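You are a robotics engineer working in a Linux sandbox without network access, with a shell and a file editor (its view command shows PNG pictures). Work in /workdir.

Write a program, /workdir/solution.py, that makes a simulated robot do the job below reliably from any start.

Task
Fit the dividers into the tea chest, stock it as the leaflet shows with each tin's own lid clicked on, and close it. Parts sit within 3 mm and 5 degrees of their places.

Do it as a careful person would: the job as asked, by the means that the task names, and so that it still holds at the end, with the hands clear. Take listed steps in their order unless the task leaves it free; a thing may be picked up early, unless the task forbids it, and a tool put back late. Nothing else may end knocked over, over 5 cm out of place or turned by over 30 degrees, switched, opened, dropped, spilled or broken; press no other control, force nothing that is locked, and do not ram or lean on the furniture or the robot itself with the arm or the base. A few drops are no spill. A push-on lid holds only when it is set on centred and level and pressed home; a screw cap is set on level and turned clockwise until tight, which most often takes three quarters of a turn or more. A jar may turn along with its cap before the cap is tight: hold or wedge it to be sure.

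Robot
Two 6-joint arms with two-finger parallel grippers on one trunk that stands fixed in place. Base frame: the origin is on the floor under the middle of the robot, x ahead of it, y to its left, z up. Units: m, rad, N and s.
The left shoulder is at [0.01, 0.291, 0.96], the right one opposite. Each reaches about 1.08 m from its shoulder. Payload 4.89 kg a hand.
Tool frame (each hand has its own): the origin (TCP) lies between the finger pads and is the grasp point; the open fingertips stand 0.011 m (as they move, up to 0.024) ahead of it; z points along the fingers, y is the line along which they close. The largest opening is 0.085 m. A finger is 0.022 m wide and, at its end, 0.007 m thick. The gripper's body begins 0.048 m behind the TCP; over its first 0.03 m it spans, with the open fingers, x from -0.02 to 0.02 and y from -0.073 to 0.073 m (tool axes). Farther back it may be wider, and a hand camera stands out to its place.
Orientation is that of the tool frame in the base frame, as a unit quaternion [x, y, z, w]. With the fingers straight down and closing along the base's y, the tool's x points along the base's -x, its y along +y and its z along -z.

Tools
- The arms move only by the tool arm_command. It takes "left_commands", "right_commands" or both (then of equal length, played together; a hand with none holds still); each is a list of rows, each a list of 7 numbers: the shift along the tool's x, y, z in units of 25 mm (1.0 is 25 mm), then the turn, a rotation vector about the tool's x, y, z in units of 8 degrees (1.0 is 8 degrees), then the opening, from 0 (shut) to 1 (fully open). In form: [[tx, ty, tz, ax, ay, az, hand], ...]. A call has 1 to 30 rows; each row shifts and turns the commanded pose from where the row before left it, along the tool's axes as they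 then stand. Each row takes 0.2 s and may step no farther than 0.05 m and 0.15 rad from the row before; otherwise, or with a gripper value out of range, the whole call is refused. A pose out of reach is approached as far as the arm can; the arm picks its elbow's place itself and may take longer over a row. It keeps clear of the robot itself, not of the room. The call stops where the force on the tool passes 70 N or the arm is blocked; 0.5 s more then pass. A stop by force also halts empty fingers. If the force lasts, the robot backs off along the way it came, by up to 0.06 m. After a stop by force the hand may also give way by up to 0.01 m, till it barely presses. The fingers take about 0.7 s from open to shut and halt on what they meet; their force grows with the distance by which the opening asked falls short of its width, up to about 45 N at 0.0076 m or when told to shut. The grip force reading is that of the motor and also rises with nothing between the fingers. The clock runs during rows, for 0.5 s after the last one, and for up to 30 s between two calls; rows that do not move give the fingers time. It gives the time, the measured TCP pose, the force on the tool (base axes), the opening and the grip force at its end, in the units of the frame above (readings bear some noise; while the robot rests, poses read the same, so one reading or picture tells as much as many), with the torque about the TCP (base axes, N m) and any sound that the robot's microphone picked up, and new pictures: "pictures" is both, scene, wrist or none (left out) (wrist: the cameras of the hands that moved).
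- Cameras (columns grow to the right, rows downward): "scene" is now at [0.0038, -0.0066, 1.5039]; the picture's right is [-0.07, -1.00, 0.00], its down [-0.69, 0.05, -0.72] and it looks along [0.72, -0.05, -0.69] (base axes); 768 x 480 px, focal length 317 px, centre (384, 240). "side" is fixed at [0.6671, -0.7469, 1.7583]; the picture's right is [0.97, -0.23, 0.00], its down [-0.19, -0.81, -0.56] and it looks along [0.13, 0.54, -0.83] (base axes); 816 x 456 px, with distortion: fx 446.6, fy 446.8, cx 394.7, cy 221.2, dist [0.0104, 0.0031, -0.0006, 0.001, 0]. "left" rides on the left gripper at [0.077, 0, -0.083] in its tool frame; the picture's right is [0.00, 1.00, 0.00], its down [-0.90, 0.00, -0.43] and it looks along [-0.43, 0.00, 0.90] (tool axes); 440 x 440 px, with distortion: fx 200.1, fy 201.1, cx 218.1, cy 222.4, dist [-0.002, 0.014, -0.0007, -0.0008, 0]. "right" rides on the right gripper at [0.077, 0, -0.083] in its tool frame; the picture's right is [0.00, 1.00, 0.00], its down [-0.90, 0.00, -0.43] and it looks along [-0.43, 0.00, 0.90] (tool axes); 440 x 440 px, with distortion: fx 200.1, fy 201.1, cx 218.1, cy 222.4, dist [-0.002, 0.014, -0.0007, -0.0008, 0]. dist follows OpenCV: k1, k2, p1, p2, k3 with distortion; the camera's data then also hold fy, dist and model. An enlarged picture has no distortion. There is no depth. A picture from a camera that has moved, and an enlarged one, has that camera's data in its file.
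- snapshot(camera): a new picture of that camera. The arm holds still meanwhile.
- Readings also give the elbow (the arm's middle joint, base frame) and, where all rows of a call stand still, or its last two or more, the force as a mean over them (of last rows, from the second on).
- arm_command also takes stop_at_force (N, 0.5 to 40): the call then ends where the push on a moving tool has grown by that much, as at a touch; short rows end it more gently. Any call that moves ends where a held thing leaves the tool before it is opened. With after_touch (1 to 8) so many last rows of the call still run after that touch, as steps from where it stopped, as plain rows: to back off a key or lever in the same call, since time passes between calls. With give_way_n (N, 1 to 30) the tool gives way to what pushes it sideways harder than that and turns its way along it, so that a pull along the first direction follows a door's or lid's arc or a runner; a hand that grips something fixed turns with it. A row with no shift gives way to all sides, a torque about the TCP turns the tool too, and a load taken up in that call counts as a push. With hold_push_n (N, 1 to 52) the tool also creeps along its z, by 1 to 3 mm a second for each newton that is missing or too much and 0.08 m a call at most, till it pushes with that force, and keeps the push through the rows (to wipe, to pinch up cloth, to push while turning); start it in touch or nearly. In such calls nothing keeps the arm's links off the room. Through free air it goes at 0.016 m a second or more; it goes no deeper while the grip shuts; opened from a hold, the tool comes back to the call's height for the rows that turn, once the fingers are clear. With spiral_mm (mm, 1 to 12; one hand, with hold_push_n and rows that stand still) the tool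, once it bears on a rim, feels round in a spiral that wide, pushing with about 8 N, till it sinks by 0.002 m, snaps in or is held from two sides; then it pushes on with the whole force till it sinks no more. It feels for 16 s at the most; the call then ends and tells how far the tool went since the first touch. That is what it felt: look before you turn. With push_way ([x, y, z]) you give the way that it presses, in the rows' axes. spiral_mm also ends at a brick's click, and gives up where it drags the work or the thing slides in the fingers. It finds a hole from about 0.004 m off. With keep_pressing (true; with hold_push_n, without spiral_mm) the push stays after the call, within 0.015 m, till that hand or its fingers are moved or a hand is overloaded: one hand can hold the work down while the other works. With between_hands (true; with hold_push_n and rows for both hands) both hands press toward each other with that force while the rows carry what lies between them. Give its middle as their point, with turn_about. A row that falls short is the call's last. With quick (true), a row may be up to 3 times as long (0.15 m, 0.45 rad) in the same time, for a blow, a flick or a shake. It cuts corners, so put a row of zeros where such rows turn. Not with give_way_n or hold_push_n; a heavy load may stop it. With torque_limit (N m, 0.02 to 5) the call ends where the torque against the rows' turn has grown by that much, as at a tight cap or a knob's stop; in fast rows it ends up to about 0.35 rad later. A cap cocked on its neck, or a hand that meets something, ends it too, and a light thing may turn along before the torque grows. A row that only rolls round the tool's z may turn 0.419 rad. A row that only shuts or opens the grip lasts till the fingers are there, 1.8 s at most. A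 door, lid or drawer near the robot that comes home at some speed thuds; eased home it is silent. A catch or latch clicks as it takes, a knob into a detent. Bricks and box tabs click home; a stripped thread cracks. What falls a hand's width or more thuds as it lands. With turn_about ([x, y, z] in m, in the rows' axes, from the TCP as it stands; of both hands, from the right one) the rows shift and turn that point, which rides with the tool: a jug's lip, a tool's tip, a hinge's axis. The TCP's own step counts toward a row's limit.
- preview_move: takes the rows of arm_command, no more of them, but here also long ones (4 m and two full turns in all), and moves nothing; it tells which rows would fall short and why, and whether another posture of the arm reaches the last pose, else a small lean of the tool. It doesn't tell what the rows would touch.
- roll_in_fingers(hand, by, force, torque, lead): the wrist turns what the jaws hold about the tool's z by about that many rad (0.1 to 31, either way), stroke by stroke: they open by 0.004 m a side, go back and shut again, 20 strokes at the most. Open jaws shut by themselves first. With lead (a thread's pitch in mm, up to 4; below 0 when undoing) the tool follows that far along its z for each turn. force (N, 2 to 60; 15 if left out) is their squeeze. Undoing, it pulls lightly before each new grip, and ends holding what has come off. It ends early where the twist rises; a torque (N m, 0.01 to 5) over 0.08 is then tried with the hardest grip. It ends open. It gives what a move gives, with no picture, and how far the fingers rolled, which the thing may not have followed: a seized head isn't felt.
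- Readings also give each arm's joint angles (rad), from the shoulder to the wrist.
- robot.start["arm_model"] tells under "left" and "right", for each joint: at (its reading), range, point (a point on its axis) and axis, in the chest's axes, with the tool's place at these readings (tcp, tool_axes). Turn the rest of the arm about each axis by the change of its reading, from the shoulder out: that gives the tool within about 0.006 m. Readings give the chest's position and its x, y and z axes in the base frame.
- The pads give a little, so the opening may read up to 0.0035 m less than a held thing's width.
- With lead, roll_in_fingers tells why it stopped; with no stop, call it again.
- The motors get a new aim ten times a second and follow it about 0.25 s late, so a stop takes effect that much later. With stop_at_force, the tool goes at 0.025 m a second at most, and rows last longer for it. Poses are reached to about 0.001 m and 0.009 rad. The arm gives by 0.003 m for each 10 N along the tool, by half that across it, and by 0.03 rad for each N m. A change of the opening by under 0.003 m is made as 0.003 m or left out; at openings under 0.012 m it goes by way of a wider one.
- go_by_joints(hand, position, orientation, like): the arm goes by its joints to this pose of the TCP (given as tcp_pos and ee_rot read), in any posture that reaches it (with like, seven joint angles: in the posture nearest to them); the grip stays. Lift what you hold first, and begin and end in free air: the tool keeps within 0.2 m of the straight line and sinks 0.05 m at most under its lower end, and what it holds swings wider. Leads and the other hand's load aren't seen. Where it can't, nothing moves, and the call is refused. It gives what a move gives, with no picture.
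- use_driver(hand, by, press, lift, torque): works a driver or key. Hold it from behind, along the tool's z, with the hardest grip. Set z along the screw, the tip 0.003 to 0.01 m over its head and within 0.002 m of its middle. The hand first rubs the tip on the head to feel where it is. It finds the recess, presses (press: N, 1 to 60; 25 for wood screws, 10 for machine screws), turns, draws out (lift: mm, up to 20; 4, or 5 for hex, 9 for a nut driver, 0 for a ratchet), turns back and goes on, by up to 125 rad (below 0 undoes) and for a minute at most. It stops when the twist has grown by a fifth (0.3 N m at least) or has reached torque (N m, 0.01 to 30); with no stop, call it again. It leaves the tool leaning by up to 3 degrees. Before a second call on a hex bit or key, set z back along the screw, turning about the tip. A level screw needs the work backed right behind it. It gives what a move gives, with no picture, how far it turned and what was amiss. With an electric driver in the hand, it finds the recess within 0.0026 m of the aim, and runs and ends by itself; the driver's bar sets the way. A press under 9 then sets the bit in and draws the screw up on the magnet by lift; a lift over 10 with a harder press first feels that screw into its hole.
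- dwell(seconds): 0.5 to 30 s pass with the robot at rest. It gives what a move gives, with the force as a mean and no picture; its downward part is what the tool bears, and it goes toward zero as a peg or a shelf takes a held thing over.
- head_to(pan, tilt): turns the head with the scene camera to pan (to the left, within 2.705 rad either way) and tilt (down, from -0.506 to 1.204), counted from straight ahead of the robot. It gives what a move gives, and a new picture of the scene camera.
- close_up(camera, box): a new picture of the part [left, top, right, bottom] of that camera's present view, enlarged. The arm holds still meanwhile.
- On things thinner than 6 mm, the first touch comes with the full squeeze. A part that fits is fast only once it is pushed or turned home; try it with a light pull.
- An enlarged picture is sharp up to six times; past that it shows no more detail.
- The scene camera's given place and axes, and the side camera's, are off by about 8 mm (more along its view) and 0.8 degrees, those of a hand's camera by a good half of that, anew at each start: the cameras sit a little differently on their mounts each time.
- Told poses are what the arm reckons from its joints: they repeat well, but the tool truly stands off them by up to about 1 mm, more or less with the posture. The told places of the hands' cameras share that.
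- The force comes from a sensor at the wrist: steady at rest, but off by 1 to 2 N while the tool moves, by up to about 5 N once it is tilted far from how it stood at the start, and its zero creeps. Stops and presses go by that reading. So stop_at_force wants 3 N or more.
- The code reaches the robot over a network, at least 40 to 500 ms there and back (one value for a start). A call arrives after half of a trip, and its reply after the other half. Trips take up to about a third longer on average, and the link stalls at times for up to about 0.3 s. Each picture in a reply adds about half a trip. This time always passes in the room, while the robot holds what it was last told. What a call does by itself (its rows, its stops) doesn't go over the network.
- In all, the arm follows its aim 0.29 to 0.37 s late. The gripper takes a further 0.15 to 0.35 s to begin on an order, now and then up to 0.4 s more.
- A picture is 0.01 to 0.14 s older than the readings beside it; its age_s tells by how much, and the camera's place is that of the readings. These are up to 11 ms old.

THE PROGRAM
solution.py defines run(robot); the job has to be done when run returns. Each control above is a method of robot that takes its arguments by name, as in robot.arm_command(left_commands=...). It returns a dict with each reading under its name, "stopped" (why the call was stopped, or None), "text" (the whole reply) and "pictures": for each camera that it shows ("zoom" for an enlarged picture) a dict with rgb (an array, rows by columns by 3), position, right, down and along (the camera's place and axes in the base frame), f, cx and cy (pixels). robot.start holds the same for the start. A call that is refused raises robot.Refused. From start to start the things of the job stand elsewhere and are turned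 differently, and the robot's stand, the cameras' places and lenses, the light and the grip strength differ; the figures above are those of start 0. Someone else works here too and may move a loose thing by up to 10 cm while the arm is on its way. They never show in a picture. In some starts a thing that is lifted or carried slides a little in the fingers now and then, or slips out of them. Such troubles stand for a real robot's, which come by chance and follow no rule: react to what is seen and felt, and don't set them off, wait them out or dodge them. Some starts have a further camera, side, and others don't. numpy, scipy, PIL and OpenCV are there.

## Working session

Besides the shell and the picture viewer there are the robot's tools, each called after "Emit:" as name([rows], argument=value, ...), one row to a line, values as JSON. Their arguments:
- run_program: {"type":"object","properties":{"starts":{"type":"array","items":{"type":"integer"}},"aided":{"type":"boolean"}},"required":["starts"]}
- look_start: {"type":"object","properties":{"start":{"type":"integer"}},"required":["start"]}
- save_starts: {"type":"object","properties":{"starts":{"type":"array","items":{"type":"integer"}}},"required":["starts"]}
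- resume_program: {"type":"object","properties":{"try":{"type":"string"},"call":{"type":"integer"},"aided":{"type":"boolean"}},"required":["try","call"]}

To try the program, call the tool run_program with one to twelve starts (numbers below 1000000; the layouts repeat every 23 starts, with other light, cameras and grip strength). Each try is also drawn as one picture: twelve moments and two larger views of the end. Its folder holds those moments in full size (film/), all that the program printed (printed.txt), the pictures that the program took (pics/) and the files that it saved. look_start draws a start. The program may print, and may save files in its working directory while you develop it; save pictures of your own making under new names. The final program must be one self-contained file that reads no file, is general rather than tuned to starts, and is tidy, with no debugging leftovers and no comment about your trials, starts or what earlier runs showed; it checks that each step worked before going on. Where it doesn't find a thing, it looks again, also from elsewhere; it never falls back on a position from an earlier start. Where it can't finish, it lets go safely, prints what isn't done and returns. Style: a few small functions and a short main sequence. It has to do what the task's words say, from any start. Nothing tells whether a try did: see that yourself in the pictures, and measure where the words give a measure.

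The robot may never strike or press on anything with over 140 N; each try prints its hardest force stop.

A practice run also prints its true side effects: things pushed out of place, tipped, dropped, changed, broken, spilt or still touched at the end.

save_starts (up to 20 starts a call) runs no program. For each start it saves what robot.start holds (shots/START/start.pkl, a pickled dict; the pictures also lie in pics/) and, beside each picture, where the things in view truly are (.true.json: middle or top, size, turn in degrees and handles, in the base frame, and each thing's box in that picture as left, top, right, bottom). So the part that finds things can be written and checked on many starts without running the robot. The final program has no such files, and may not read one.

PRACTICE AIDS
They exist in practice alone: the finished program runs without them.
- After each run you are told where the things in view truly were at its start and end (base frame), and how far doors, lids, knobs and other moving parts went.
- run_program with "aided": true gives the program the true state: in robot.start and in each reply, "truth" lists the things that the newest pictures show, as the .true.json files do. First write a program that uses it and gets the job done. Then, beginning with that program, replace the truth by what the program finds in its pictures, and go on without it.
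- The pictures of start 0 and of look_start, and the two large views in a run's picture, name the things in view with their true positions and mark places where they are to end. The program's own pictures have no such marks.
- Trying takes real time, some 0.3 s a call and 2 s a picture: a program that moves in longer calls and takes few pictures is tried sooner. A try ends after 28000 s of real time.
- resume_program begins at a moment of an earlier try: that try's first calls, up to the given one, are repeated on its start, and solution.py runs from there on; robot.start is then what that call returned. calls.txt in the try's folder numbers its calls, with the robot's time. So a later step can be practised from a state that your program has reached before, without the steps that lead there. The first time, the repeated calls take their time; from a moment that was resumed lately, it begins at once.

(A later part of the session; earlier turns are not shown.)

```bash
cd /workdir && wc -l src/*.py && cat build.sh && cat src/p1*.py src/p2*.py
```

```text
  101 src/p1_geometry.py
  213 src/p2_things.py
  360 src/p3_vision.py
  263 src/p4_arm.py
  276 src/p5_bench.py
  154 src/p6_plan.py
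  327 src/p7_job.py
 1694 total
#!/bin/bash
# build.sh [final | STATEFILE [recover(0/1) [limit]]]
cd /workdir
cat src/p*.py > solution.py
if [ "$1" != final ]; then
  cat dev/hook.py >> solution.py
  echo "RESUME, RECOVER, LIMIT = '${1:+/workdir/$1}', ${2:-0}, ${3:-99}" >> solution.py
  echo "DRILL = '$DRILL'" >> solution.py
fi
python3 -m py_compile solution.py && wc -l solution.py
"""Fits the dividers into the tea chest, stocks it as the leaflet shows and closes it.

Lengths are in mm, with z counted from the table top. Poses are 4 x 4 matrices.
"""
from dataclasses import dataclass, field
from functools import lru_cache
from itertools import chain

import cv2
import numpy as np
from scipy.ndimage import grey_dilation
from scipy.optimize import least_squares, linear_sum_assignment
from scipy.spatial.transform import Rotation

TABLE_TOP = np.array([0.0, 0.0, 740.0])
X, Y, Z = np.eye(3)
DEG = np.pi / 180
RANDOM = np.random.default_rng(0)


class Trouble(Exception):
    """A step did not go as planned."""


class NoRoom(Trouble):
    """The hand cannot get there."""


# ---------------------------------------------------------------- geometry

def pose(at=(0, 0, 0), turn=(0, 0, 0)):
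    """One pose or many, from places and rotation vectors."""
    at, turn = np.broadcast_arrays(np.asarray(at, float), np.asarray(turn, float))
    T = np.zeros(at.shape[:-1] + (4, 4))
    T[..., :3, :3] = Rotation.from_rotvec(turn.reshape(-1, 3).copy()).as_matrix().reshape(at.shape + (3,))
    T[..., :3, 3], T[..., 3, 3] = at, 1
    return T


def spin(axis, degrees):
    return pose(turn=np.multiply.outer(np.asarray(degrees) * DEG, axis))


def raised(T, height):
    return pose(np.multiply.outer(height, Z)) @ T


def nudged(T, twist):
    """Poses shifted, and turned about their own origins, in the table's axes."""
    moved = pose(turn=twist[..., 3:]) @ T
    moved[..., :3, 3] = T[..., :3, 3] + twist[..., :3]
    return moved


def carried(T, points):
    """The points as they lie at each of the poses."""
    return points @ np.swapaxes(T[..., :3, :3], -1, -2) + T[..., None, :3, 3]


def turn_between(A, B):
    """The rotation vector from pose A to pose B, in A's axes."""
    return Rotation.from_matrix(np.swapaxes(A[..., :3, :3], -1, -2) @ B[..., :3, :3]).as_rotvec()


def gap(A, B):
    """The distance between two poses, and the angle in degrees."""
    return length((A - B)[..., :3, 3]), np.arccos(np.clip(((A * B)[..., :3, :3].sum((-1, -2)) - 1) / 2, -1, 1)) / DEG


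def slope(v):
    """The angle of a direction from straight up, in degrees."""
    return np.arccos(np.clip(v[..., 2], -1, 1)) / DEG


def unit(v):
    return v / np.maximum(np.linalg.norm(v, axis=-1, keepdims=True), 1e-9)


def length(v):
    return np.linalg.norm(v, axis=-1)


def grid(*axes):
    return np.stack(np.meshgrid(*axes, indexing='ij'), -1).reshape(-1, len(axes))


def spread(low, high, step):
    """Even steps from low to high, both included."""
    return np.linspace(low, high, int(np.ceil(abs(high - low) / step)) + 1)


def shell(xs, ys, zs, step):
    """Points on the faces of a box."""
    points = grid(*(spread(*span, step) for span in (xs, ys, zs)))
    return points[((points == points.min(0)) | (points == points.max(0))).any(1)]


inv = np.linalg.inv
DOWN = spin(Y, 180)


# ---------------------------------------------------------------- the things

class Part:
    """A box, or a cylinder about z, with points on its edges and faces. bevel cuts off a box's corners at -y."""

    def __init__(self, size, at=(0, 0, 0), round=False, turn=(0, 0, 0), bevel=0):
        self.half, self.round, self.pose = np.array(size) / 2, round, pose(at, turn)
        angles = np.arange(0, 360, 10) if round else np.arange(45, 360, 90)
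        ring = spin(Z, angles)[:, :3, 0] * self.half * (1 if round else np.sqrt(2))
        if bevel:
            ring = ring[[0, 1, 2, 2, 3, 3]] + bevel * np.array([0 * X, 0 * X, Y, X, -X, Y])
        sides = np.roll(ring, -1, 0) - ring
        up = self.half[2] * Z
        corners = np.concatenate([ring + up, ring - up])
        normals = np.concatenate([unit(np.cross(sides, Z)), [Z, -Z]])
        lines = [(a + h, d) for a, d in zip(ring, sides) for h in (up, -up)]
        lines += [] if round else [(a - up, 2 * up) for a in ring]
        step = np.clip(max(size) / 40, 2.5, 6)
        edges = [(a + t * d, unit(d)) for a, d in lines for t in middles(length(d), min(step, np.inf if round else length(d) / 6))]
        self.corners, self.normals = carried(self.pose, corners), normals @ self.pose[:3, :3].T
        self.offsets = (self.corners @ self.normals.T).max(0)
        self.edges = carried(self.pose, np.array([e[0] for e in edges]))
        self.tangents = np.array([e[1] for e in edges]) @ self.pose[:3, :3].T

    def faces(self, step):
        """Points spread over the faces, and their normals scaled by the area they stand for."""
        points, areas = [], []
        for axis in ((2,) if self.round else (0, 1, 2)):
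            spans = [middles(2 * h, step) * 2 * h - h if i != axis else [-h, h] for i, h in enumerate(self.half)]
            face = grid(*spans)
            area = np.sign(face) * np.eye(3)[axis] * 8 * self.half.prod() / self.half[axis] / len(face)
            inside = length(face[:, :2]) < (self.half[0] if self.round else np.inf)
            points, areas = points + [face[inside]], areas + [area[inside]]
        if self.round:
            girth, height = 2 * np.pi * self.half[0], 2 * self.half[2]
            angle, z = grid(360 * middles(girth, step), height * (middles(height, step) - 0.5)).T
            out = spin(Z, angle)[:, :3, 0]
            points, areas = points + [out * self.half[0] + np.outer(z, Z)], areas + [out * girth * height / len(z)]
        return carried(self.pose, np.concatenate(points)), np.concatenate(areas) @ self.pose[:3, :3].T

    def contours(self, eye):
        """Edge points and their tangents, with a cylinder's flanks as they show from the eye."""
        if not self.round:
            return self.edges, self.tangents
        x, y, _ = carried(inv(self.pose), eye[None])[0]
        flank = np.arccos(min(1, self.half[0] / np.hypot(x, y)))
        angle, z = grid(np.arctan2(y, x) + np.array([-flank, flank]), middles(2 * self.half[2], 3) * 2 - 1).T
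        points = carried(self.pose, np.column_stack([np.cos(angle), np.sin(angle), z]) * self.half)
        return np.concatenate([self.edges, points]), np.concatenate([self.tangents, 0 * points + self.pose[:3, 2]])

    def holds(self, points, grow):
        return (points @ self.normals.T < self.offsets + grow).all(-1)

    def hides(self, eye, points, grow):
        """Which points lie in or behind this part as seen from the eye."""
        room, rate = self.offsets + grow - self.normals @ eye, (points - eye) @ self.normals.T
        crossing = room / np.where(abs(rate) < 1e-9, 1e-9, rate)
        return np.where(rate < 0, crossing, 0).max(1) < np.minimum(np.where(rate >= 0, crossing, 1).min(1), 1)


@dataclass
class Lines:
    """Points on edges that belong to no part, and the way they run."""
    points: np.ndarray
    way: np.ndarray

    def contours(self, eye):
        return self.points, 0 * self.points + self.way


def middles(span, step):
    """The middles of the equal pieces of a span, as shares of it."""
    count = int(np.ceil(span / step - 1e-6))
    return (np.arange(count) + 0.5) / count


def ring(radius, z):
    return spin(Z, np.arange(0, 360, 15))[:, :3, 0] * radius + z * Z


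@dataclass(eq=False)
class Jaws:
    """Two faces for the fingers to close on, across y once they are turned by one of the turns.

    xs and zs are the ranges that the pads can touch, and places the xs to try. The grip is asked to close by squeeze.
    """
    width: float
    xs: tuple
    zs: tuple
    places: tuple
    turns: np.ndarray = field(default_factory=pose)
    squeeze: float = 9


class Shape:
    """A kind of thing.

    parts are solid, hull is what has its colour and outline what shows edges. paint names the points of the hull
    that have another colour, and shows the parts that could be mistaken for a thing of another colour. twins are
    the turns that change nothing, rests the ways it can lie and flips the turns that only its marks tell apart:
    points on a mark, points beside it and the way they face. It may be let go as high as drop over its place.
    """

    def __init__(self, parts, step=15, hull=None, outline=None, paint=None, shows=None, twins=(0, 180),
                 rests=(0,), flips=(), marks=None, jaws=(), drop=1):
        self.parts, self.outline, self.shows = parts, outline or parts, shows or {}
        self.flips, self.marks, self.jaws, self.drop = flips, marks, jaws, drop
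        self.corners = np.concatenate([part.corners for part in parts])
        self.top = parts[0].corners[parts[0].corners[:, 2] > parts[0].corners[:, 2].max() - 0.1]
        self.twins, self.rests = spin(Z, twins), self.standing(spin(X, rests))
        self.radius = length(self.corners).max()
        self.skin, self.areas = map(np.concatenate, zip(*(part.faces(step) for part in hull or parts)))
        self.paint = paint(self.skin) if paint else np.full(len(self.skin), '')

    def standing(self, T):
        """The poses raised or lowered till the shape touches the table."""
        return raised(T, -carried(T, self.corners)[..., 2].min(-1))

    def lying(self, T):
        """The nearest pose in which the shape lies flat on the table."""
        axis = T[:3, abs(T[2, :3]).argmax()]
        up = axis * np.sign(axis[2])
        return self.standing(nudged(T, np.r_[0, 0, 0, unit(np.cross(up, Z)) * slope(up) * DEG]))


def chest_shape():
    walls = [Part((250, 11, 74), s * 61.5 * Y) for s in (1, -1)] + [Part((11, 112, 74), s * 119.5 * X) for s in (1, -1)]
    label, on_label = Part((84, 4, 28), (0, -67, 2)), grid([-34, -28, 28, 34], [-67.5], [-6, -3, 7, 10])
    return Shape([Part((250, 134, 8), -33 * Z)] + walls, 15, [BOX], [BOX, Part((228, 112, 66), 4 * Z)],
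                 lambda p: np.where((abs(p[:, :2]) < (114, 56)).all(1), 'stock', ''),
                 {'yellow': [label], 'tan': [label]}, flips=[spin(Z, 180)],
                 marks=(on_label, on_label + np.outer(np.sign(on_label[:, 0]), 20 * X), -Y))


def cover_shape():
    slab, knob = Part((250, 134, 10), -8 * Z), Part((24, 24, 12), 11 * Z, round=True)
    frame = [Part((250, 19, 10), (0, y, -8)) for y in (-57.5, 57.5)] + [Part((20, 96, 10), (x, 0, -8)) for x in (-115, 0, 115)]
    cleats = [Part((8, 110, 4), (x, 0, -15)) for x in (-109, 109)]
    return Shape([slab, knob] + cleats, 12, frame + [knob], [slab, knob], lambda p: np.where(p[:, 2] > 0, 'yellow', ''),
                 {'white': [slab], 'yellow': [knob]}, jaws=[Jaws(24, (0, 0), (5, 17), [0], spin(Z, range(0, 180, 15)))])


def leaflet_shape():
    def board(y, height):
        return Part((420, height, 1), (SLANT @ pose(y * Y))[:3, 3], turn=60 * DEG * X)

    def paint(points):
        on_sheet = carried(inv(SLANT), points)[:, None, :2]
        dark = (abs(on_sheet - [(-133, 68), (0, -100), (133, -103)]) < [(36, 20), (42, 24), (58, 32)]).all(2).any(1)
        return np.where(dark, 'wood', '')

    parts = [board(y, 30) for y in range(-135, 136, 30)] + [Part((420, 180, 6), (0, 15, 3))]
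    return Shape(parts, 18, [board(0, 300)], [board(0, 300)], paint, dict.fromkeys(('white', 'wood', 'tan'), parts), twins=[0])


def divider_shape(span, slots, slot_z, places):
    on_slot = grid(slots, [-2], slot_z + np.array([-4, 0, 4]))
    plate = Part((span, 44, 4), turn=90 * DEG * X, bevel=3)
    mouths = Lines(grid(np.add.outer(slots, (-4.3, 4.3)).ravel(), spread(-1.2, 1.2, 0.5), [22 * np.sign(slot_z)]), Y)
    ends = Lines(grid((-span / 2, span / 2), spread(-1.5, 1.5, 0.25), [22]), Y)
    return Shape([plate], 8, outline=[plate, mouths, ends], rests=(0, 90), flips=[spin(X, 180)],
                 marks=(on_slot, on_slot + 9 * X, -Y),
                 jaws=[Jaws(4, (-55, 55), (-22, 22), places), Jaws(44, (-50, 50), (-2, 2), [-29, 29], spin(X, 90))])


def rack_shape(members):
    """The rack with the dividers that stand in it."""
    plates = [Part(2 * part.half, at, turn=90 * DEG * X, bevel=3) for part, at in members]
    return Shape([RACK_BASE] + plates, 10, plates or None, plates or None, twins=[0])


def room_shape(near, right, far):
    """What stands around a table with these edges: the cabinet at its right and the wall behind it."""
    parts = [Part((600, 200, 200), (far - 240, right - 190, 100)), Part((60, 1700, 600), (far + 40, 50, 300))]
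    beside = Part((700, 300, 1), (far - 150, right - 160, 0))
    return Shape(parts, 200, shows={'wood': [Part((30, 1700, 40), (near - 20, 50, -20))], 'white': [parts[1], beside]})


BOX, RACK_BASE, SLANT = Part((250, 134, 74)), Part((90, 142, 20), 10 * Z), pose(136 * Z) @ spin(X, 60)
CHEST, COVER, LEAFLET = chest_shape(), cover_shape(), leaflet_shape()
LONG, SHORT = divider_shape(234, [-58, 0, 58], 13, [-29, 0, 29]), divider_shape(118, [0], -13, [-29, 29])
TIN_BODY = Part((46, 46, 55.8), round=True)
TIN = Shape([TIN_BODY], 6, outline=[TIN_BODY, Part((44, 44, 0.01), 27.9 * Z, round=True)],
            paint=lambda p: np.where(p[:, 2] > 27.8, 'tea', ''),
            twins=range(0, 360, 15), rests=(0, 90, 180), jaws=[Jaws(46, (0, 0), (-28, 28), (-7, -3.5, 0, 3.5, 7))], drop=18)
LID = Shape([Part((50.4, 50.4, 10.7), round=True)], 5, twins=range(0, 360, 15), rests=(0, 90), flips=[spin(X, 180)],
            jaws=[Jaws(51.5, (-2.5, 2.5), (-5.5, 4.5), (-9, -6, -3, 0, 3, 6, 9))], drop=20)
CARTON = Shape([Part((48.7, 48.7, 59.6))], 7, twins=range(0, 360, 90), rests=(0, 90), flips=[spin(X, 180)],
               marks=(ring(12.5, 29.8), ring(17, 29.8), Z),
               jaws=[Jaws(49, (-24, 24), (-30, 30), range(-12, 13, 4), squeeze=2.7)], drop=32)
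RACK_SLOTS, CELLS = [(0, y, 28) for y in (51, 17, -17, -51)], (-87, -29, 29, 87)
TIN_COLOURS, CARTON_COLOURS = ('red', 'yellow', 'green', 'blue'), ('white', 'orange', 'teal', 'purple')


@dataclass(eq=False)
class Thing:
    """pose is None till it has been seen; host is what it sits in; seat is its place in the chest's frame."""
    name: str
    shape: Shape
    colour: str = ''
    pose: np.ndarray = None
    host: 'Thing' = None
    seat: np.ndarray = None

    @property
    def at(self):
        return self.pose[:3, 3]

    @property
    def corners(self):
        return carried(self.pose, self.shape.corners)
```

```bash
cd /workdir && cat src/p3*.py
```

```text
# ---------------------------------------------------------------- seeing

# Colours against the table's, in logarithms: red - green, blue - green, brightness.
PALETTE = {'table': [(0, 0, 0), (0, 0, -0.4)],
           'white': [(-0.07, 0.13, 0.85), (-0.07, 0.14, 0.45), (-0.05, 0.09, 0.1)],
           'dark': [(-0.06, 0.12, -1.0), (0.03, 0.08, -1.3)],
           'wood': [(0.24, -0.11, -0.45), (0.24, -0.11, -0.9), (0.36, -0.32, -0.85), (0.37, -0.3, -1.4)],
           'tan': [(0.12, -0.2, 0.1), (0.13, -0.23, -0.25), (0.15, -0.26, -0.65)],
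           'tea': [(0.11, 0.07, -0.75), (-0.17, -0.22, -0.65)],
           'red': [(1.05, -0.03, -0.85), (0.9, 0.12, -0.45), (0.55, 0.03, -0.55)],
           'yellow': [(0.12, -1.15, -0.25), (0.1, -0.75, -0.2)],
           'green': [(-0.62, -0.35, -0.65), (-0.37, -0.17, -0.3)],
           'blue': [(-0.5, 0.69, -0.55), (-0.25, 0.5, -0.5)],
           'orange': [(0.54, -0.74, -0.4), (0.47, -0.48, -0.1), (0.32, -0.22, 0.15)],
           'teal': [(-0.85, 0.19, -0.4), (-0.48, 0.13, -0.45), (-0.27, 0.07, -0.55)],
           'purple': [(0.26, 0.74, -0.35), (0.15, 0.45, -0.35)]}
COLOURS = list(PALETTE)
ANY_WAY = (1, 1, 1), (1, 1, 1)


def camera_pose(picture):
    axes = np.array([picture[name] for name in ('right', 'down', 'along')]).T
    return pose(1000 * np.asarray(picture['position']) - TABLE_TOP, Rotation.from_matrix(axes).as_rotvec())


def colour_shares(shades):
    """How likely each colour of the palette is, for pixels given against the table's colour."""
    red, green, blue = np.moveaxis(np.log(shades + 0.1), -1, 0)
    a, b, light = red - green, blue - green, (red + green + blue) / 3 - 0.1
    likelihoods = []
    for samples in PALETTE.values():
        total = 0
        for a0, b0, light0 in samples:
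            depth = np.hypot(a0, b0)
            c, s = np.float32((a0 / depth, b0 / depth) if depth else (1, 0))
            along, across = np.float32((0.03 + 0.15 * depth, 0.03 + 0.06 * depth))
            miss = ((c * a + s * b - float(depth)) / along) ** 2 + ((c * b - s * a) / across) ** 2
            total = total + (1 + (miss + ((light - light0) / 0.28) ** 2) / 8) ** -5.5 / (along * across)
        likelihoods.append(total)
    return np.array(likelihoods) / np.sum(likelihoods, 0)


class View:
    """A picture with its camera, and the parts of the hand that may be in the way."""

    def __init__(self, picture, eye, blockers=()):
        self.eye, self.told, self.blockers = eye, camera_pose(picture), list(blockers)
        self.f, self.centre = picture['f'], np.array([picture['cx'], picture['cy']]) - 0.5
        self.rgb = np.asarray(picture['rgb'], np.float32)
        self.size = np.array(self.rgb.shape[1::-1])
        self.tones = cv2.GaussianBlur(self.rgb, (0, 0), 0.8)
        self.shares = None

    @property
    def pose(self):
        return self.told @ self.eye.error

    def project(self, points):
        q = (points - self.pose[:3, 3]) @ self.pose[:3, :3]
        return self.f * q[..., :2] / np.maximum(q[..., 2:], 1) + self.centre

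    def inside(self, pixels, border=0):
        return ((pixels >= border) & (pixels <= self.size - 1 - border)).all(-1)

    def onto(self, pixels, height):
        """Where the pixels' rays meet a level plane."""
        rays = np.column_stack([(pixels - self.centre) / self.f, np.ones(len(pixels))]) @ self.pose[:3, :3].T
        return self.pose[:3, 3] + rays * ((height - self.pose[2, 3]) / np.minimum(rays[:, 2], -1e-3))[:, None]

    def share(self, colour):
        if self.shares is None:
            self.shares = colour_shares(cv2.GaussianBlur(self.rgb, (0, 0), 1) / self.eye.table)
        return self.shares[COLOURS.index(colour)]

    def evidence(self, colour, others):
        """1 where the colour shows, -1 on the bare table, a little under 0 where something else does."""
        if colour == 'tea':
            return sum(map(self.share, ('tea', 'wood', 'tan', 'dark', 'green'))) - 0.3 - 0.7 * self.share('table')
        if colour == 'paper':
            return self.evidence('white', [])
        if colour == 'stock':
            return 0.3 + 0.7 * self.share('wood') - 1.3 * self.share('table')
        taken = np.zeros(self.rgb.shape[:2], np.uint8)
        for thing in others:
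            for part in thing.shape.parts if thing.colour == colour else thing.shape.shows.get(colour, []):
                pixels = np.clip(self.project(carried(thing.pose, part.corners)), -9999, 9999)
                cv2.fillConvexPoly(taken, cv2.convexHull(pixels.astype(np.int32)), 1)
        taken = cv2.dilate(taken, np.ones((5, 5)))
        return 1.3 * self.share(colour) * (1 - taken) - 0.3 - 0.7 * self.share('table')

    def hidden(self, points, things, grow):
        """Which points lie behind the things or the hand."""
        hidden = np.zeros(len(points), bool)
        for thing in list(things) + self.blockers:
            local = carried(inv(thing.pose), np.vstack([self.pose[:3, 3], points]))
            for part in thing.shape.parts:
                hidden |= part.hides(local[0], local[1:], grow)
        return hidden


class Eye:
    """A camera on the head or on a hand, with its mounting error and the table's colour as it sees it."""

    def __init__(self, robot, name, arm=None):
        self.robot, self.name, self.arm, self.picture = robot, name, arm, robot.start['pictures'][name]
        self.mount = inv(arm.pose) @ camera_pose(self.picture) if arm else None
        self.error, self.table = np.eye(4), None
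        self.trust, self.blur = (1, 0.6) if arm else (0.25, 1)

    def look(self, points, blockers=()):
        """A picture enlarged around the points."""
        camera = self.arm.pose @ self.mount if self.arm else camera_pose(self.picture)
        q = carried(inv(camera @ self.error), points)
        size = np.array(self.picture['rgb'].shape[1::-1])
        pixels = q[:, :2] / np.maximum(q[:, 2:], 10) * self.picture['f'] + (self.picture['cx'], self.picture['cy'])
        low, high = np.clip(pixels.min(0), 0, size), np.clip(pixels.max(0), 0, size)
        half = np.clip(((high - low) / size).max(), 1 / 6, 1) * size / 2
        middle = np.clip((low + high) / 2, half, size - half)
        reply = self.robot.close_up(camera=self.name, box=[round(v) for v in (*(middle - half), *(middle + half))])
        return View(reply['pictures']['zoom'], self, blockers)


def pick(image, pixels):
    """The image between its pixels; 0 outside it."""
    flat = pixels.reshape(-1, 2).astype(np.float32)
    maps = np.resize(flat, (len(flat) // 1000 + 1, 1000, 2))
    values = cv2.remap(image, maps, None, cv2.INTER_LINEAR).reshape(-1, *image.shape[2:])
    return values[:len(flat)].reshape(pixels.shape[:-1] + image.shape[2:])


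def freedom(shape, shifts=(1, 1, 0), turns=(0, 0, 1), axes=np.eye(4)):
    """The ways a thing may move, as a matrix that maps unit steps to shifts and turns of about 1 mm."""
    R, none = axes[:3, :3], np.zeros((3, 3))
    return np.block([[R * shifts, none], [none, R * turns / shape.radius]])


def shift(shape, A, B):
    """Roughly how far a thing's points move between two poses."""
    distance, angle = gap(A, B)
    return distance + 0.6 * shape.radius * angle * DEG


def colour_fit(thing, views, others, at=None):
    """A function that scores poses by the area of the right colour that they cover, and gives the area in view.

    With a pose at, what the other things would hide there is left out.
    """
    shape, layers = thing.shape, []
    for view in views:
        free = True if at is None else ~view.hidden(carried(at, shape.skin), others, 0)
        layers += [(view, free & (shape.paint == paint), view.evidence(paint or thing.colour, others if at is None else []))
                   for paint in np.unique(shape.paint) if (free & (shape.paint == paint)).any()]

    def score(T):
        total, seen = 0, 0
        for view, chosen, evidence in layers:
            eye = (inv(T) @ view.pose)[..., None, :3, 3]
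            areas = np.maximum((unit(eye - shape.skin[chosen]) * shape.areas[chosen]).sum(-1), 0)
            pixels = view.project(carried(T, shape.skin[chosen]))
            total, seen = total + (areas * pick(evidence, pixels)).sum(-1), seen + (areas * view.inside(pixels)).sum(-1)
        return total, seen
    return score


def climb(score, seeds, ways, stride, finest=0.5):
    """Improves the best seeds by random steps that shrink; gives the best pose and its score."""
    poses, scores = seeds, np.concatenate([score(some) for some in np.array_split(seeds, 1 + len(seeds) // 700)])
    for count, size in zip(np.geomspace(30, 3, 12).astype(int), np.geomspace(stride, finest, 12)):
        poses = poses[np.argsort(-scores)[:count]]
        twists = size * RANDOM.standard_normal((len(poses), 240 // len(poses), 6)) @ ways.T
        twists[:, 0] = 0
        tries = nudged(poses[:, None], twists)
        results = score(tries)
        poses, scores = tries[np.arange(len(poses)), results.argmax(1)], results.max(1)
    return poses[scores.argmax()], scores.max()


class Edges:
    """Points on a thing's edges at pose T, with the picture's contrast within reach (mm) across them."""

    def __init__(self, view, thing, T, others, reach):
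        eye = (inv(T) @ view.pose)[:3, 3]
        points, tangents = map(np.concatenate, zip(*(part.contours(eye) for part in thing.shape.outline)))
        world = carried(T, points)
        pixels = view.project(world)
        keep = view.inside(pixels, 6) & ~view.hidden(world, others, 1)
        keep &= ~np.any([part.hides(eye, points, -0.3) for part in thing.shape.parts], 0)
        self.view, self.points, self.pixels = view, points[keep], pixels[keep]
        self.scales = ((world[keep] - view.pose[:3, 3]) @ view.pose[:3, 2]) / view.f
        along = unit(view.project(carried(T, self.points + tangents[keep])) - self.pixels)
        self.normals = along[:, ::-1] * (1, -1)
        self.span = int(min(reach / self.scales.min(initial=9), 60)) + 4
        strips = self.pixels[:, None, None] + np.arange(-4, 5, 2)[:, None] * along[:, None, None] \
            + np.arange(-self.span, self.span + 1)[:, None, None] * self.normals[:, None, None]
        tones = pick(view.tones, strips).mean(2)
        contrast = length(np.diff(tones, axis=1)) / (25 + tones.mean((1, 2)))[:, None]
        before, peak, after = contrast[:, :-2], contrast[:, 1:-1], contrast[:, 2:]
        apex = (after - before) / np.maximum(4 * peak - 2 * after - 2 * before, 1e-6)
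        self.places = np.arange(1.5 - self.span, self.span - 1) + np.clip(apex, -0.5, 0.5)
        self.peaks = np.where((peak >= before) & (peak > after), peak ** 2 / (peak ** 2 + 0.06 ** 2), 0)
        blur = max(1, view.eye.blur / self.scales.min(initial=9))
        bell = -0.5 * (np.arange(-int(3 * blur), int(3 * blur) + 1) / blur) ** 2
        self.ridges = np.exp(grey_dilation(np.log(self.peaks + 1e-6), structure=bell[None])) if keep.any() else self.peaks

    def offsets(self, T):
        return ((self.view.project(carried(T, self.points)) - self.pixels) * self.normals).sum(-1)

    def score(self, T):
        column = np.clip(np.rint(self.offsets(T) + self.span - 1.5), 0, 2 * self.span - 3).astype(int)
        return self.ridges[np.arange(len(self.points)), column].sum(-1)

    def misses(self, T, spread):
        """How far (mm) each point is from the edge it fits best, and how well it does."""
        misses = (self.offsets(T)[:, None] - self.places) * self.scales[:, None]
        worth = self.peaks * np.exp(-0.5 * misses ** 2 / (spread ** 2 + 0.25 * self.scales[:, None] ** 2))
        best = np.arange(len(misses)), worth.argmax(1)
        return misses[best], worth[best]

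    def rates(self, T):
        """How the misses change with a twist of the thing."""
        C, world = self.view.pose, carried(T, self.points)
        q = (world - C[:3, 3]) @ C[:3, :3]
        g = np.column_stack([self.normals, -(self.normals * q[:, :2]).sum(1) / q[:, 2]]) @ C[:3, :3].T
        return np.hstack([g, np.cross(world - T[:3, 3], g)])


def adjust(T, edges, ways, stiffness):
    """Moves the pose till the edges agree best, against a spring that holds it where it was."""
    start, moved = T, np.zeros(6)
    for spread in (1.5, 1, 0.7, 0.5, 0.4, 0.4):
        normal, pull = (1 + stiffness) * np.eye(6), -stiffness * moved
        for e in edges:
            (misses, weights), rates = e.misses(T, spread), e.rates(T) @ ways
            weighted = rates.T * weights * e.view.eye.trust
            normal, pull = normal + weighted @ rates, pull - weighted @ misses
        moved += np.linalg.solve(normal, pull)
        T = nudged(start, ways @ moved)
    return T


def refine(thing, T, views, others, ways, reach=4, loyalty=0):
    """Fits the pose to the edges in the views; gives it and how well the edges then agree (0 to 1).

    The pose jumps only where that brings more than loyalty points onto edges.
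    """
    start = T

    def score(U):
        moved = shift(thing.shape, start, U)
        return sum(e.score(U) * e.view.eye.trust ** 0.5 for e in edges) - 0.1 * moved - loyalty * np.minimum(moved / 2.5, 1)

    if reach:
        edges = [Edges(view, thing, T, others, 2 * reach) for view in views]
        seeds = nudged(T, np.linspace(0, 0.6 * reach, 600)[:, None] * RANDOM.standard_normal((600, 6)) @ ways.T)
        T, _ = climb(score, seeds, ways, reach / 3, 0.15)
    edges = [Edges(view, thing, T, others, 3) for view in views]
    T = adjust(T, edges, ways, loyalty / 2)
    agreement = np.concatenate([e.misses(T, 0.5)[1] for e in edges])
    return T, agreement.sum() / max(len(agreement), 30)


def solve_mounts(T, sightings):
    """Finds the cameras' mounting errors and the chest's pose from where each view saw it; gives the worst miss too."""
    eyes = list({id(view.eye): view.eye for view, _ in sightings}.values())
    play = np.array([6, 6, 10, 0.01, 0.01, 0.01])
    points = grid(spread(-125, 125, 50), spread(-67, 67, 50), (-37, 37))
    seen = np.array([carried(inv(view.pose) @ U, points) for view, U in sightings])
    weights = np.array([view.inside(view.project(carried(U, points))) for view, U in sightings])[..., None]

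    def misses(x):
        chest = nudged(T, np.array([x[0], x[1], 0, 0, 0, x[2] / 100]))
        errors = [pose(e[:3], e[3:]) for e in x[3:].reshape(-1, 6) * play]
        q = np.array([carried(inv(view.told @ errors[eyes.index(view.eye)]) @ chest, points) for view, _ in sightings])
        return weights * (q * seen[..., 2:] / q[..., 2:] - seen), chest, errors

    x = least_squares(lambda x: np.r_[misses(x)[0].ravel(), 0.7 * x[3:]], np.zeros(3 + 6 * len(eyes))).x
    left, chest, errors = misses(x)
    for eye, error in zip(eyes, errors):
        eye.error = error
    return chest, length(left).mean(1).max()


def search(thing, views, others, allowed, rest):
    """The pose, lying as rest does, that fits the thing's colour best; None where the colour does not show."""
    fit, seeds = colour_fit(thing, views, others), []
    for view in views:
        pixels = np.argwhere(view.evidence(thing.colour, others) > 0.4)[:, ::-1]
        if len(pixels) > 10:
            places = view.onto(RANDOM.choice(pixels, 20000), (rest @ pose(thing.shape.skin.mean(0)))[2, 3]) * (1, 1, 0)
            seeds += list(places[allowed(places)][:int(25 * thing.shape.radius) // len(views)])
    if not seeds:
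        return None
    seeds = pose(seeds) @ spin(Z, RANDOM.uniform(0, 360, len(seeds))) @ rest
    return climb(lambda T: fit(T)[0] - 1e6 * ~allowed(T[..., :3, 3]), seeds, freedom(thing.shape), 4 + thing.shape.radius / 8)[0]


def search_freely(thing, views, others, allowed, rest):
    """Like search, for a thing that may lean or lie on others; it takes views from several sides."""
    shape, fit, points = thing.shape, colour_fit(thing, views, others), [np.zeros((0, 3))]
    evidence = [view.evidence(thing.colour, others) for view in views]
    for view, image in zip(views, evidence):
        if len(pixels := np.argwhere(image > 0.4)[:, ::-1]) > 10:
            points.append(view.onto(RANDOM.choice(pixels, 6000), RANDOM.uniform(0, 125, 6000)))
    points = np.concatenate(points)
    points = points[allowed(points)]
    if len(points) < 20:
        return None
    support = sum(pick(image, view.project(points)) for view, image in zip(views, evidence))
    points = RANDOM.choice(points[np.argsort(-support)[:len(points) // 6]], 3000)
    seeds = spin(Z, RANDOM.uniform(0, 360, 3000)) @ pose(turn=RANDOM.normal(0, (0.45, min(0.45, 20 / shape.radius), 0), (3000, 3))) @ rest
    seeds = pose(points) @ seeds @ pose(-RANDOM.choice(shape.skin, 3000) * 0.8)

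    def score(T):
        sunk = np.maximum(-carried(T, shape.corners)[..., 2].min(-1), 0)
        return fit(T)[0] - 100 * sunk
    ways = freedom(shape, *ANY_WAY)
    best = climb(score, seeds, ways, 3 + shape.radius / 12, 1)[0]
    return climb(score, nudged(best, RANDOM.normal(0, 3, (300, 6)) @ ways.T), ways, 2, 0.3)[0]


@dataclass
class Sighting:
    """A pose with the share of its outline that has the right colour, and the agreement of its edges."""
    pose: np.ndarray
    fill: float
    edges: float

    @property
    def worth(self):
        return self.fill + self.edges

    @property
    def sure(self):
        return self.fill > 0.1 and self.edges > 0.4 and self.worth > 0.8

    @property
    def clear(self):
        return self.fill > 0.35 and self.edges > 0.7


def sighting(thing, T, views, others, ways, reach=4, loyalty=0):
    T, edges = refine(thing, T, views, others, ways, reach, loyalty)
    score, area = colour_fit(thing, views, others, T)(T)
    return Sighting(T, score / max(area, 100), edges)


def mark_votes(thing, views, others):
    """For the thing's pose and its flips: whether the marks show where they then would be; 0 where out of sight."""
    on, beside, facing = thing.shape.marks
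    votes = np.zeros(1 + len(thing.shape.flips))
    for i, T in enumerate([thing.pose] + [thing.pose @ flip for flip in thing.shape.flips]):
        for view in views:
            spots = carried(T, np.stack([on, beside]))
            pixels, slant = view.project(spots), unit(view.pose[:3, 3] - spots[0]) @ T[:3, :3] @ facing
            seen = (slant > 0.1) & (view.inside(pixels, 2) & ~view.hidden(spots.reshape(-1, 3), others, 2).reshape(2, -1)).all(0)
            marked, plain = np.log(pick(view.tones, pixels) + 8)
            votes[i] += (seen * np.minimum(3 * slant, 1) * np.clip(length(marked - plain) / 0.22 - 1, -1, 1)).mean()
    return votes
```

```bash
cd /workdir && cat src/p4*.py
```

```text
# ---------------------------------------------------------------- the arms

FULL_OPENING, CLEARANCE = 85.0, 14
HAND_BODY = [((-22, 22), (-75, 75), (-90, -48)),      # knuckles
             ((-45, 45), (-45, 45), (-200, -80)),     # body
             ((40, 102), (-26, 26), (-125, -78)),     # camera
             ((-59, -40), (-20, 20), (-127, -79))]    # plug
BODY_POINTS = np.concatenate([shell(*box, 13) for box in HAND_BODY])
JOINT_BALL = 62 * unit(shell((-1, 1), (-1, 1), (-1, 0), 0.5))


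def fingertip(width):
    """How far the fingertips stand ahead of the TCP at this opening."""
    return np.sqrt(57.5 ** 2 - (width / 2 - 5.6) ** 2) - 33


def finger_boxes(width):
    """Pad, backing and link of both fingers, in the tool frame."""
    y, z = width / 2, fingertip(width)
    one = [((-11, 11), (y, y + 7), (z - 37, z)), ((-7, 7), (y + 7, y + 12.5), (z - 45, z - 7)),
           ((-19, 19), (y, y + 35), (-60, z - 42))]
    return one + [(xs, (-ys[1], -ys[0]), zs) for xs, ys, zs in one]


def hand_points(width):
    fingers = [shell(*box, 9 if i % 3 == 2 else 3.7) for i, box in enumerate(finger_boxes(width))]
    return np.concatenate(fingers + [BODY_POINTS])


def hand_edges(width):
    """Few points that stand for the hand where it comes from above: the edges of its boxes."""
    points = []
    for i, box in enumerate(finger_boxes(width) + HAND_BODY):
        every = shell(*box, 4 if i in (0, 1, 3, 4) else 13)
        on_edge = ((every == every.min(0)) | (every == every.max(0))).sum(1) >= 2
        points.append(every[on_edge & (every[:, 2] > box[2][1] - (15 if i < 6 else 45))])
    return np.concatenate(points)


@lru_cache
def hand_shape(width, blocks=2):
    """The fingers and so many blocks of the hand's body."""
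    return Shape([Part(np.ptp(box, axis=1), np.mean(box, axis=1)) for box in finger_boxes(width) + HAND_BODY[:blocks]], 99)


class Ground:
    """A height map of the things on the table, each grown sideways by a margin."""
    LOW, HIGH = np.array([400, -800]), np.array([1350, 900])

    def __init__(self, things, margin):
        self.cell = 0.5 if margin < 4 else 2.0
        self.heights = np.zeros(((self.HIGH - self.LOW) / self.cell).astype(int)[::-1], np.float32)
        solids = [carried(t.pose, part.corners) for t in things for part in t.shape.parts]
        for corners in sorted(solids, key=lambda c: c[:, 2].max()):
            outline = cv2.convexHull(np.rint(16 * (corners[:, :2] - self.LOW) / self.cell).astype(np.int32))
            top = float(corners[:, 2].max())
            cv2.fillConvexPoly(self.heights, outline, top, shift=4)
            cv2.polylines(self.heights, [outline], True, top, max(1, round(2 * margin / self.cell)), shift=4)

    def cells(self, points):
        cell = np.rint((np.clip(points[..., :2], self.LOW, self.HIGH - 2) - self.LOW) / self.cell).astype(int)
        return cell[..., 1], cell[..., 0]

    def at(self, points):
        return self.heights[self.cells(points)]

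    def lack(self, points):
        """How far each set of points has to rise to be clear."""
        return (self.at(points) - points[..., 2]).max(-1)


def sweep(A, B, turns=0, via=(0, 0, 0), spacing=8):
    """Closely spaced poses from A to B: a turn about the vertical and a tilt, on a line bent by via."""
    D = B[:3, :3] @ A[:3, :3].T
    yaw = np.arctan2(D[1, 0] - D[0, 1], D[0, 0] + D[1, 1]) + 2 * np.pi * turns
    tilt = Rotation.from_matrix(pose(turn=-yaw * Z)[:3, :3] @ D).as_rotvec()
    a, b = A[:3, 3], B[:3, 3]
    n = max((length(b - a) + 2 * length(via)) / spacing, (abs(yaw) + length(tilt)) / 0.03, 1)
    t = np.linspace(0, 1, int(n) + 2)[:, None]
    path = pose(turn=t * yaw * Z) @ pose(turn=t * tilt) @ A
    path[:, :3, 3] = a + t * (b - a) + np.sin(np.pi * t) * via
    return path


class Arm:
    """One UR5e arm with its gripper."""

    def __init__(self, robot, side):
        self.robot, self.side, self.reading = robot, side, robot.start
        self.mirror = np.array([1, -1 if side == 'left' else 1, 1])
        self.base = 1000 * np.add(robot.start['chest position'], robot.start['arm_model'][side]['point'][0]) - TABLE_TOP
        self.home = pose(self.base + (400, -90 * self.mirror[1], 130)) @ DOWN
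        self.width, self.snaps = FULL_OPENING, 0
        self.load = self.jaws = self.grip = None
        self.aim, self.eye = self.pose, Eye(robot, side, self)

    @property
    def pose(self):
        return pose(1000 * np.array(self.reading[self.side + '_tcp_pos']) - TABLE_TOP,
                    Rotation.from_quat(self.reading[self.side + '_ee_rot']).as_rotvec())

    @property
    def opening(self):
        return 1000 * self.reading[self.side + '_opening']

    @property
    def twist(self):
        """The torque about the line along which the fingers close, in N m."""
        return self.pose[:3, 1] @ self.reading[self.side + '_wrist_torque']

    @property
    def hand(self):
        return Thing('hand', hand_shape(max(0, round(self.opening))), pose=self.pose)

    def posture(self, T):
        """For tool poses: the strain (inf out of reach), the wrist's roll and the places of its last joints."""
        x, z = T[..., :3, 0] * self.mirror, T[..., :3, 2] * self.mirror
        wrist = (T[..., :3, 3] - self.base) * self.mirror - 242 * z
        pan = np.arctan2(wrist[..., 1], wrist[..., 0]) - np.arcsin(134 / np.maximum(length(wrist[..., :2]), 135))
        aside = np.stack([-np.sin(pan), np.cos(pan), 0 * pan], -1)
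        back = unit(np.cross(aside, z))
        forearm = wrist + 100 * back - 134 * aside
        roll = np.arctan2((np.cross(back, x) * z).sum(-1), (back * x).sum(-1))
        reach = length(forearm)
        able = (reach < 812) & (reach > 230) & (abs(roll) < 2.9) & (abs((aside * z).sum(-1)) < 0.95)
        strain = (np.maximum(reach - 785, 0) / 20) ** 2 + 3 * np.maximum(abs(roll) - 2.5, 0)
        joints = np.stack([wrist, wrist + 100 * back, forearm, 0.87 * forearm], -2)
        return np.where(able, strain, np.inf), roll, joints * self.mirror + self.base

    def lack(self, ground, T, points):
        """How far tool poses have to rise till these points of the tool and the wrist are clear."""
        balls = self.posture(T)[2][..., None, :] + JOINT_BALL
        return np.maximum(ground.lack(carried(T, points)), ground.lack(balls).max(-1))

    def route(self, start, goal, ground, points):
        """The cheapest way up, across and down, as legs of poses; None where there is none."""
        inward = unit((self.base - (start + goal)[:3, 3] / 2) * (1, 1, 0))
        best, least = None, np.inf
        for bend, turns in grid((0, 60, 150), (0, 1, -1)):
            line = sweep(start, goal, turns, bend * inward)
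            if abs(np.diff(self.posture(line)[1])).max() > 1:
                continue
            z, lack, steps = line[:, 2, 3], self.lack(ground, line, points) + CLEARANCE, np.arange(len(line))
            for ramp in (1, 4):
                heights = (np.where(lack > 0, z + lack, -np.inf) - ramp * abs(steps - steps[:, None])).max(1)
                path = raised(line, np.maximum(heights - z, 0))
                cost = 3 * max(lack.max(), 0) + bend + len(path) + 10 * ramp + 10 * self.posture(path)[0].max()
                if cost < least:
                    best, least = [sweep(start, path[0]), path, sweep(path[-1], goal)], cost
        return best

    def send(self, rows, **options):
        self.reading = self.robot.arm_command(**{self.side + '_commands': rows}, **options)
        distance, angle = gap(self.pose, self.aim)
        if self.reading['stopped'] or 'hold_push_n' in options or distance > 1.6 or angle > 0.8:
            self.aim = self.pose
        self.snaps += any('heard' in line and 'snap' in line for line in self.reading['text'].splitlines())
        if self.load:
            self.load.pose = self.pose @ self.grip
            if 'left the tool' in (self.reading['stopped'] or '') or self.opening < max(self.jaws.width - 6, 2):
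                slipped, self.load = self.load, None
                raise Trouble(f'the {slipped.name} slipped out')
        return self.reading['stopped']

    def still(self, count):
        return [[0.0] * 6 + [float(self.width / FULL_OPENING)]] * count

    def rows(self, poses):
        """The rows that lead from the aim through the poses."""
        poses = np.array([self.aim, *poses])
        shifts, turns = (inv(poses[:-1]) @ poses[1:])[:, :3, 3] / 25, turn_between(poses[:-1], poses[1:]) / (8 * DEG)
        return np.column_stack([shifts, turns, np.full(len(turns), self.width / FULL_OPENING)]).tolist()

    def follow(self, legs, step, **options):
        """Moves along the legs, pausing at their ends; gives the reason where it was stopped."""
        stations = []
        for leg in legs:
            moved = length(np.diff(leg[:, :3, 3], axis=0)).max() / step
            turned = length(turn_between(leg[:-1], leg[1:])).max() / 0.12
            if (len(leg) - 1) * max(moved, turned) > 0.002:
                stride = max(1, int(1 / max(moved, turned)))
                stations += list(leg[stride:-1:stride]) + [leg[-1]] * 2
        for first in range(0, len(stations), 29):
            some = stations[first:first + 29]
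            rows, self.aim = self.rows(some), some[-1]
            if stopped := self.send(rows + self.still(1), **options):
                return stopped
        return None

    def go(self, goal):
        self.follow_through([sweep(self.aim, goal)])

    def follow_through(self, legs):
        if stopped := self.follow(legs, 25 if self.load else 40):
            raise Trouble(stopped)

    def feel(self, goal, force):
        """Goes slowly toward the goal till it touches something; gives how far short it ended."""
        stopped = self.follow([sweep(self.aim, goal, spacing=3)], 3, stop_at_force=force)
        if stopped and 'as much as was asked' not in stopped:
            raise Trouble(stopped)
        return gap(self.pose, goal)[0]

    def bear_down(self, force, motion=None):
        """Pushes straight down with the force, then makes the motion under it."""
        rows = self.still(8)
        if motion is not None:
            path = sweep(self.aim, motion @ self.aim, spacing=0.5)
            rows += self.rows(path[np.linspace(0, len(path) - 1, 11).astype(int)][1:]) + self.still(1)
        self.send(rows, hold_push_n=force, push_way=(-self.aim[2, :3]).tolist())

    def set_width(self, width):
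        self.width = float(np.clip(width, 0, FULL_OPENING))
        self.send(self.still(4))

    def release(self, width):
        self.load = None
        self.set_width(width)

    def outline(self):
        """Points on the hand and on what it holds, in the tool frame."""
        points = hand_points(max(self.opening, self.width, 0))
        if self.load:
            edges = np.concatenate([part.edges for part in self.load.shape.parts] + [self.load.shape.skin])
            points = np.concatenate([points, carried(self.grip, edges)])
        return points

    def ground(self, things):
        return Ground([thing for thing in things if thing is not self.load], 10)

    def above(self, T, things, least=0):
        """The pose drawn upward, in the plane between the jaws, till it is clear of the things."""
        way = unit(Z - T[2, 1] * T[:3, 1])
        poses = pose(np.outer(np.arange(least, 240, 3), way)) @ T
        clear = self.lack(self.ground(things), poses, self.outline()) <= -CLEARANCE
        return poses[clear.argmax() if clear.any() else -1]

    def travel(self, goal, things):
        """Goes over the things to the goal, by way of home if need be."""
        ground, points = self.ground(things), self.outline()
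        for stops in ([self.aim, goal], [self.aim, self.home, goal]):
            routes = [self.route(A, B, ground, points) for A, B in zip(stops, stops[1:])]
            if all(routes):
                return self.follow_through(sum(routes, []))
        raise NoRoom(f'no way for the {self.side} arm')

    def aims(self, target):
        """Tool poses at the target in many orientations, and a cost that is low for upright ones."""
        outward = np.arctan2(*(target - self.base)[1::-1]) / DEG
        swing, lean, yaw = grid(np.arange(-90, 91, 30), np.arange(0, 61, 6), np.arange(0, 360, 15)).T
        return pose(target) @ spin(Z, outward + swing) @ spin(Y, -lean) @ spin(Z, yaw) @ DOWN, lean / 20 + abs(swing) / 200

    def viewpoint(self, target, distance, things, liking=lambda T: 0):
        """A tool pose from which the hand's camera sees the target clear of the fingers."""
        T, cost = self.aims(target)
        T = T @ pose(-self.eye.mount[:3, 3] - distance * unit(Z - 0.14 * X))
        cost += self.posture(T)[0] + self.posture(raised(T, 40))[0] / 4 + liking(T)
        cost[lacks(self, T, cost, self.ground(things), [FULL_OPENING]) > -20] = np.inf
        if not np.isfinite(cost.min()):
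            raise NoRoom(f'no viewpoint for the {self.side} arm')
        return T[np.argmin(cost)]
```

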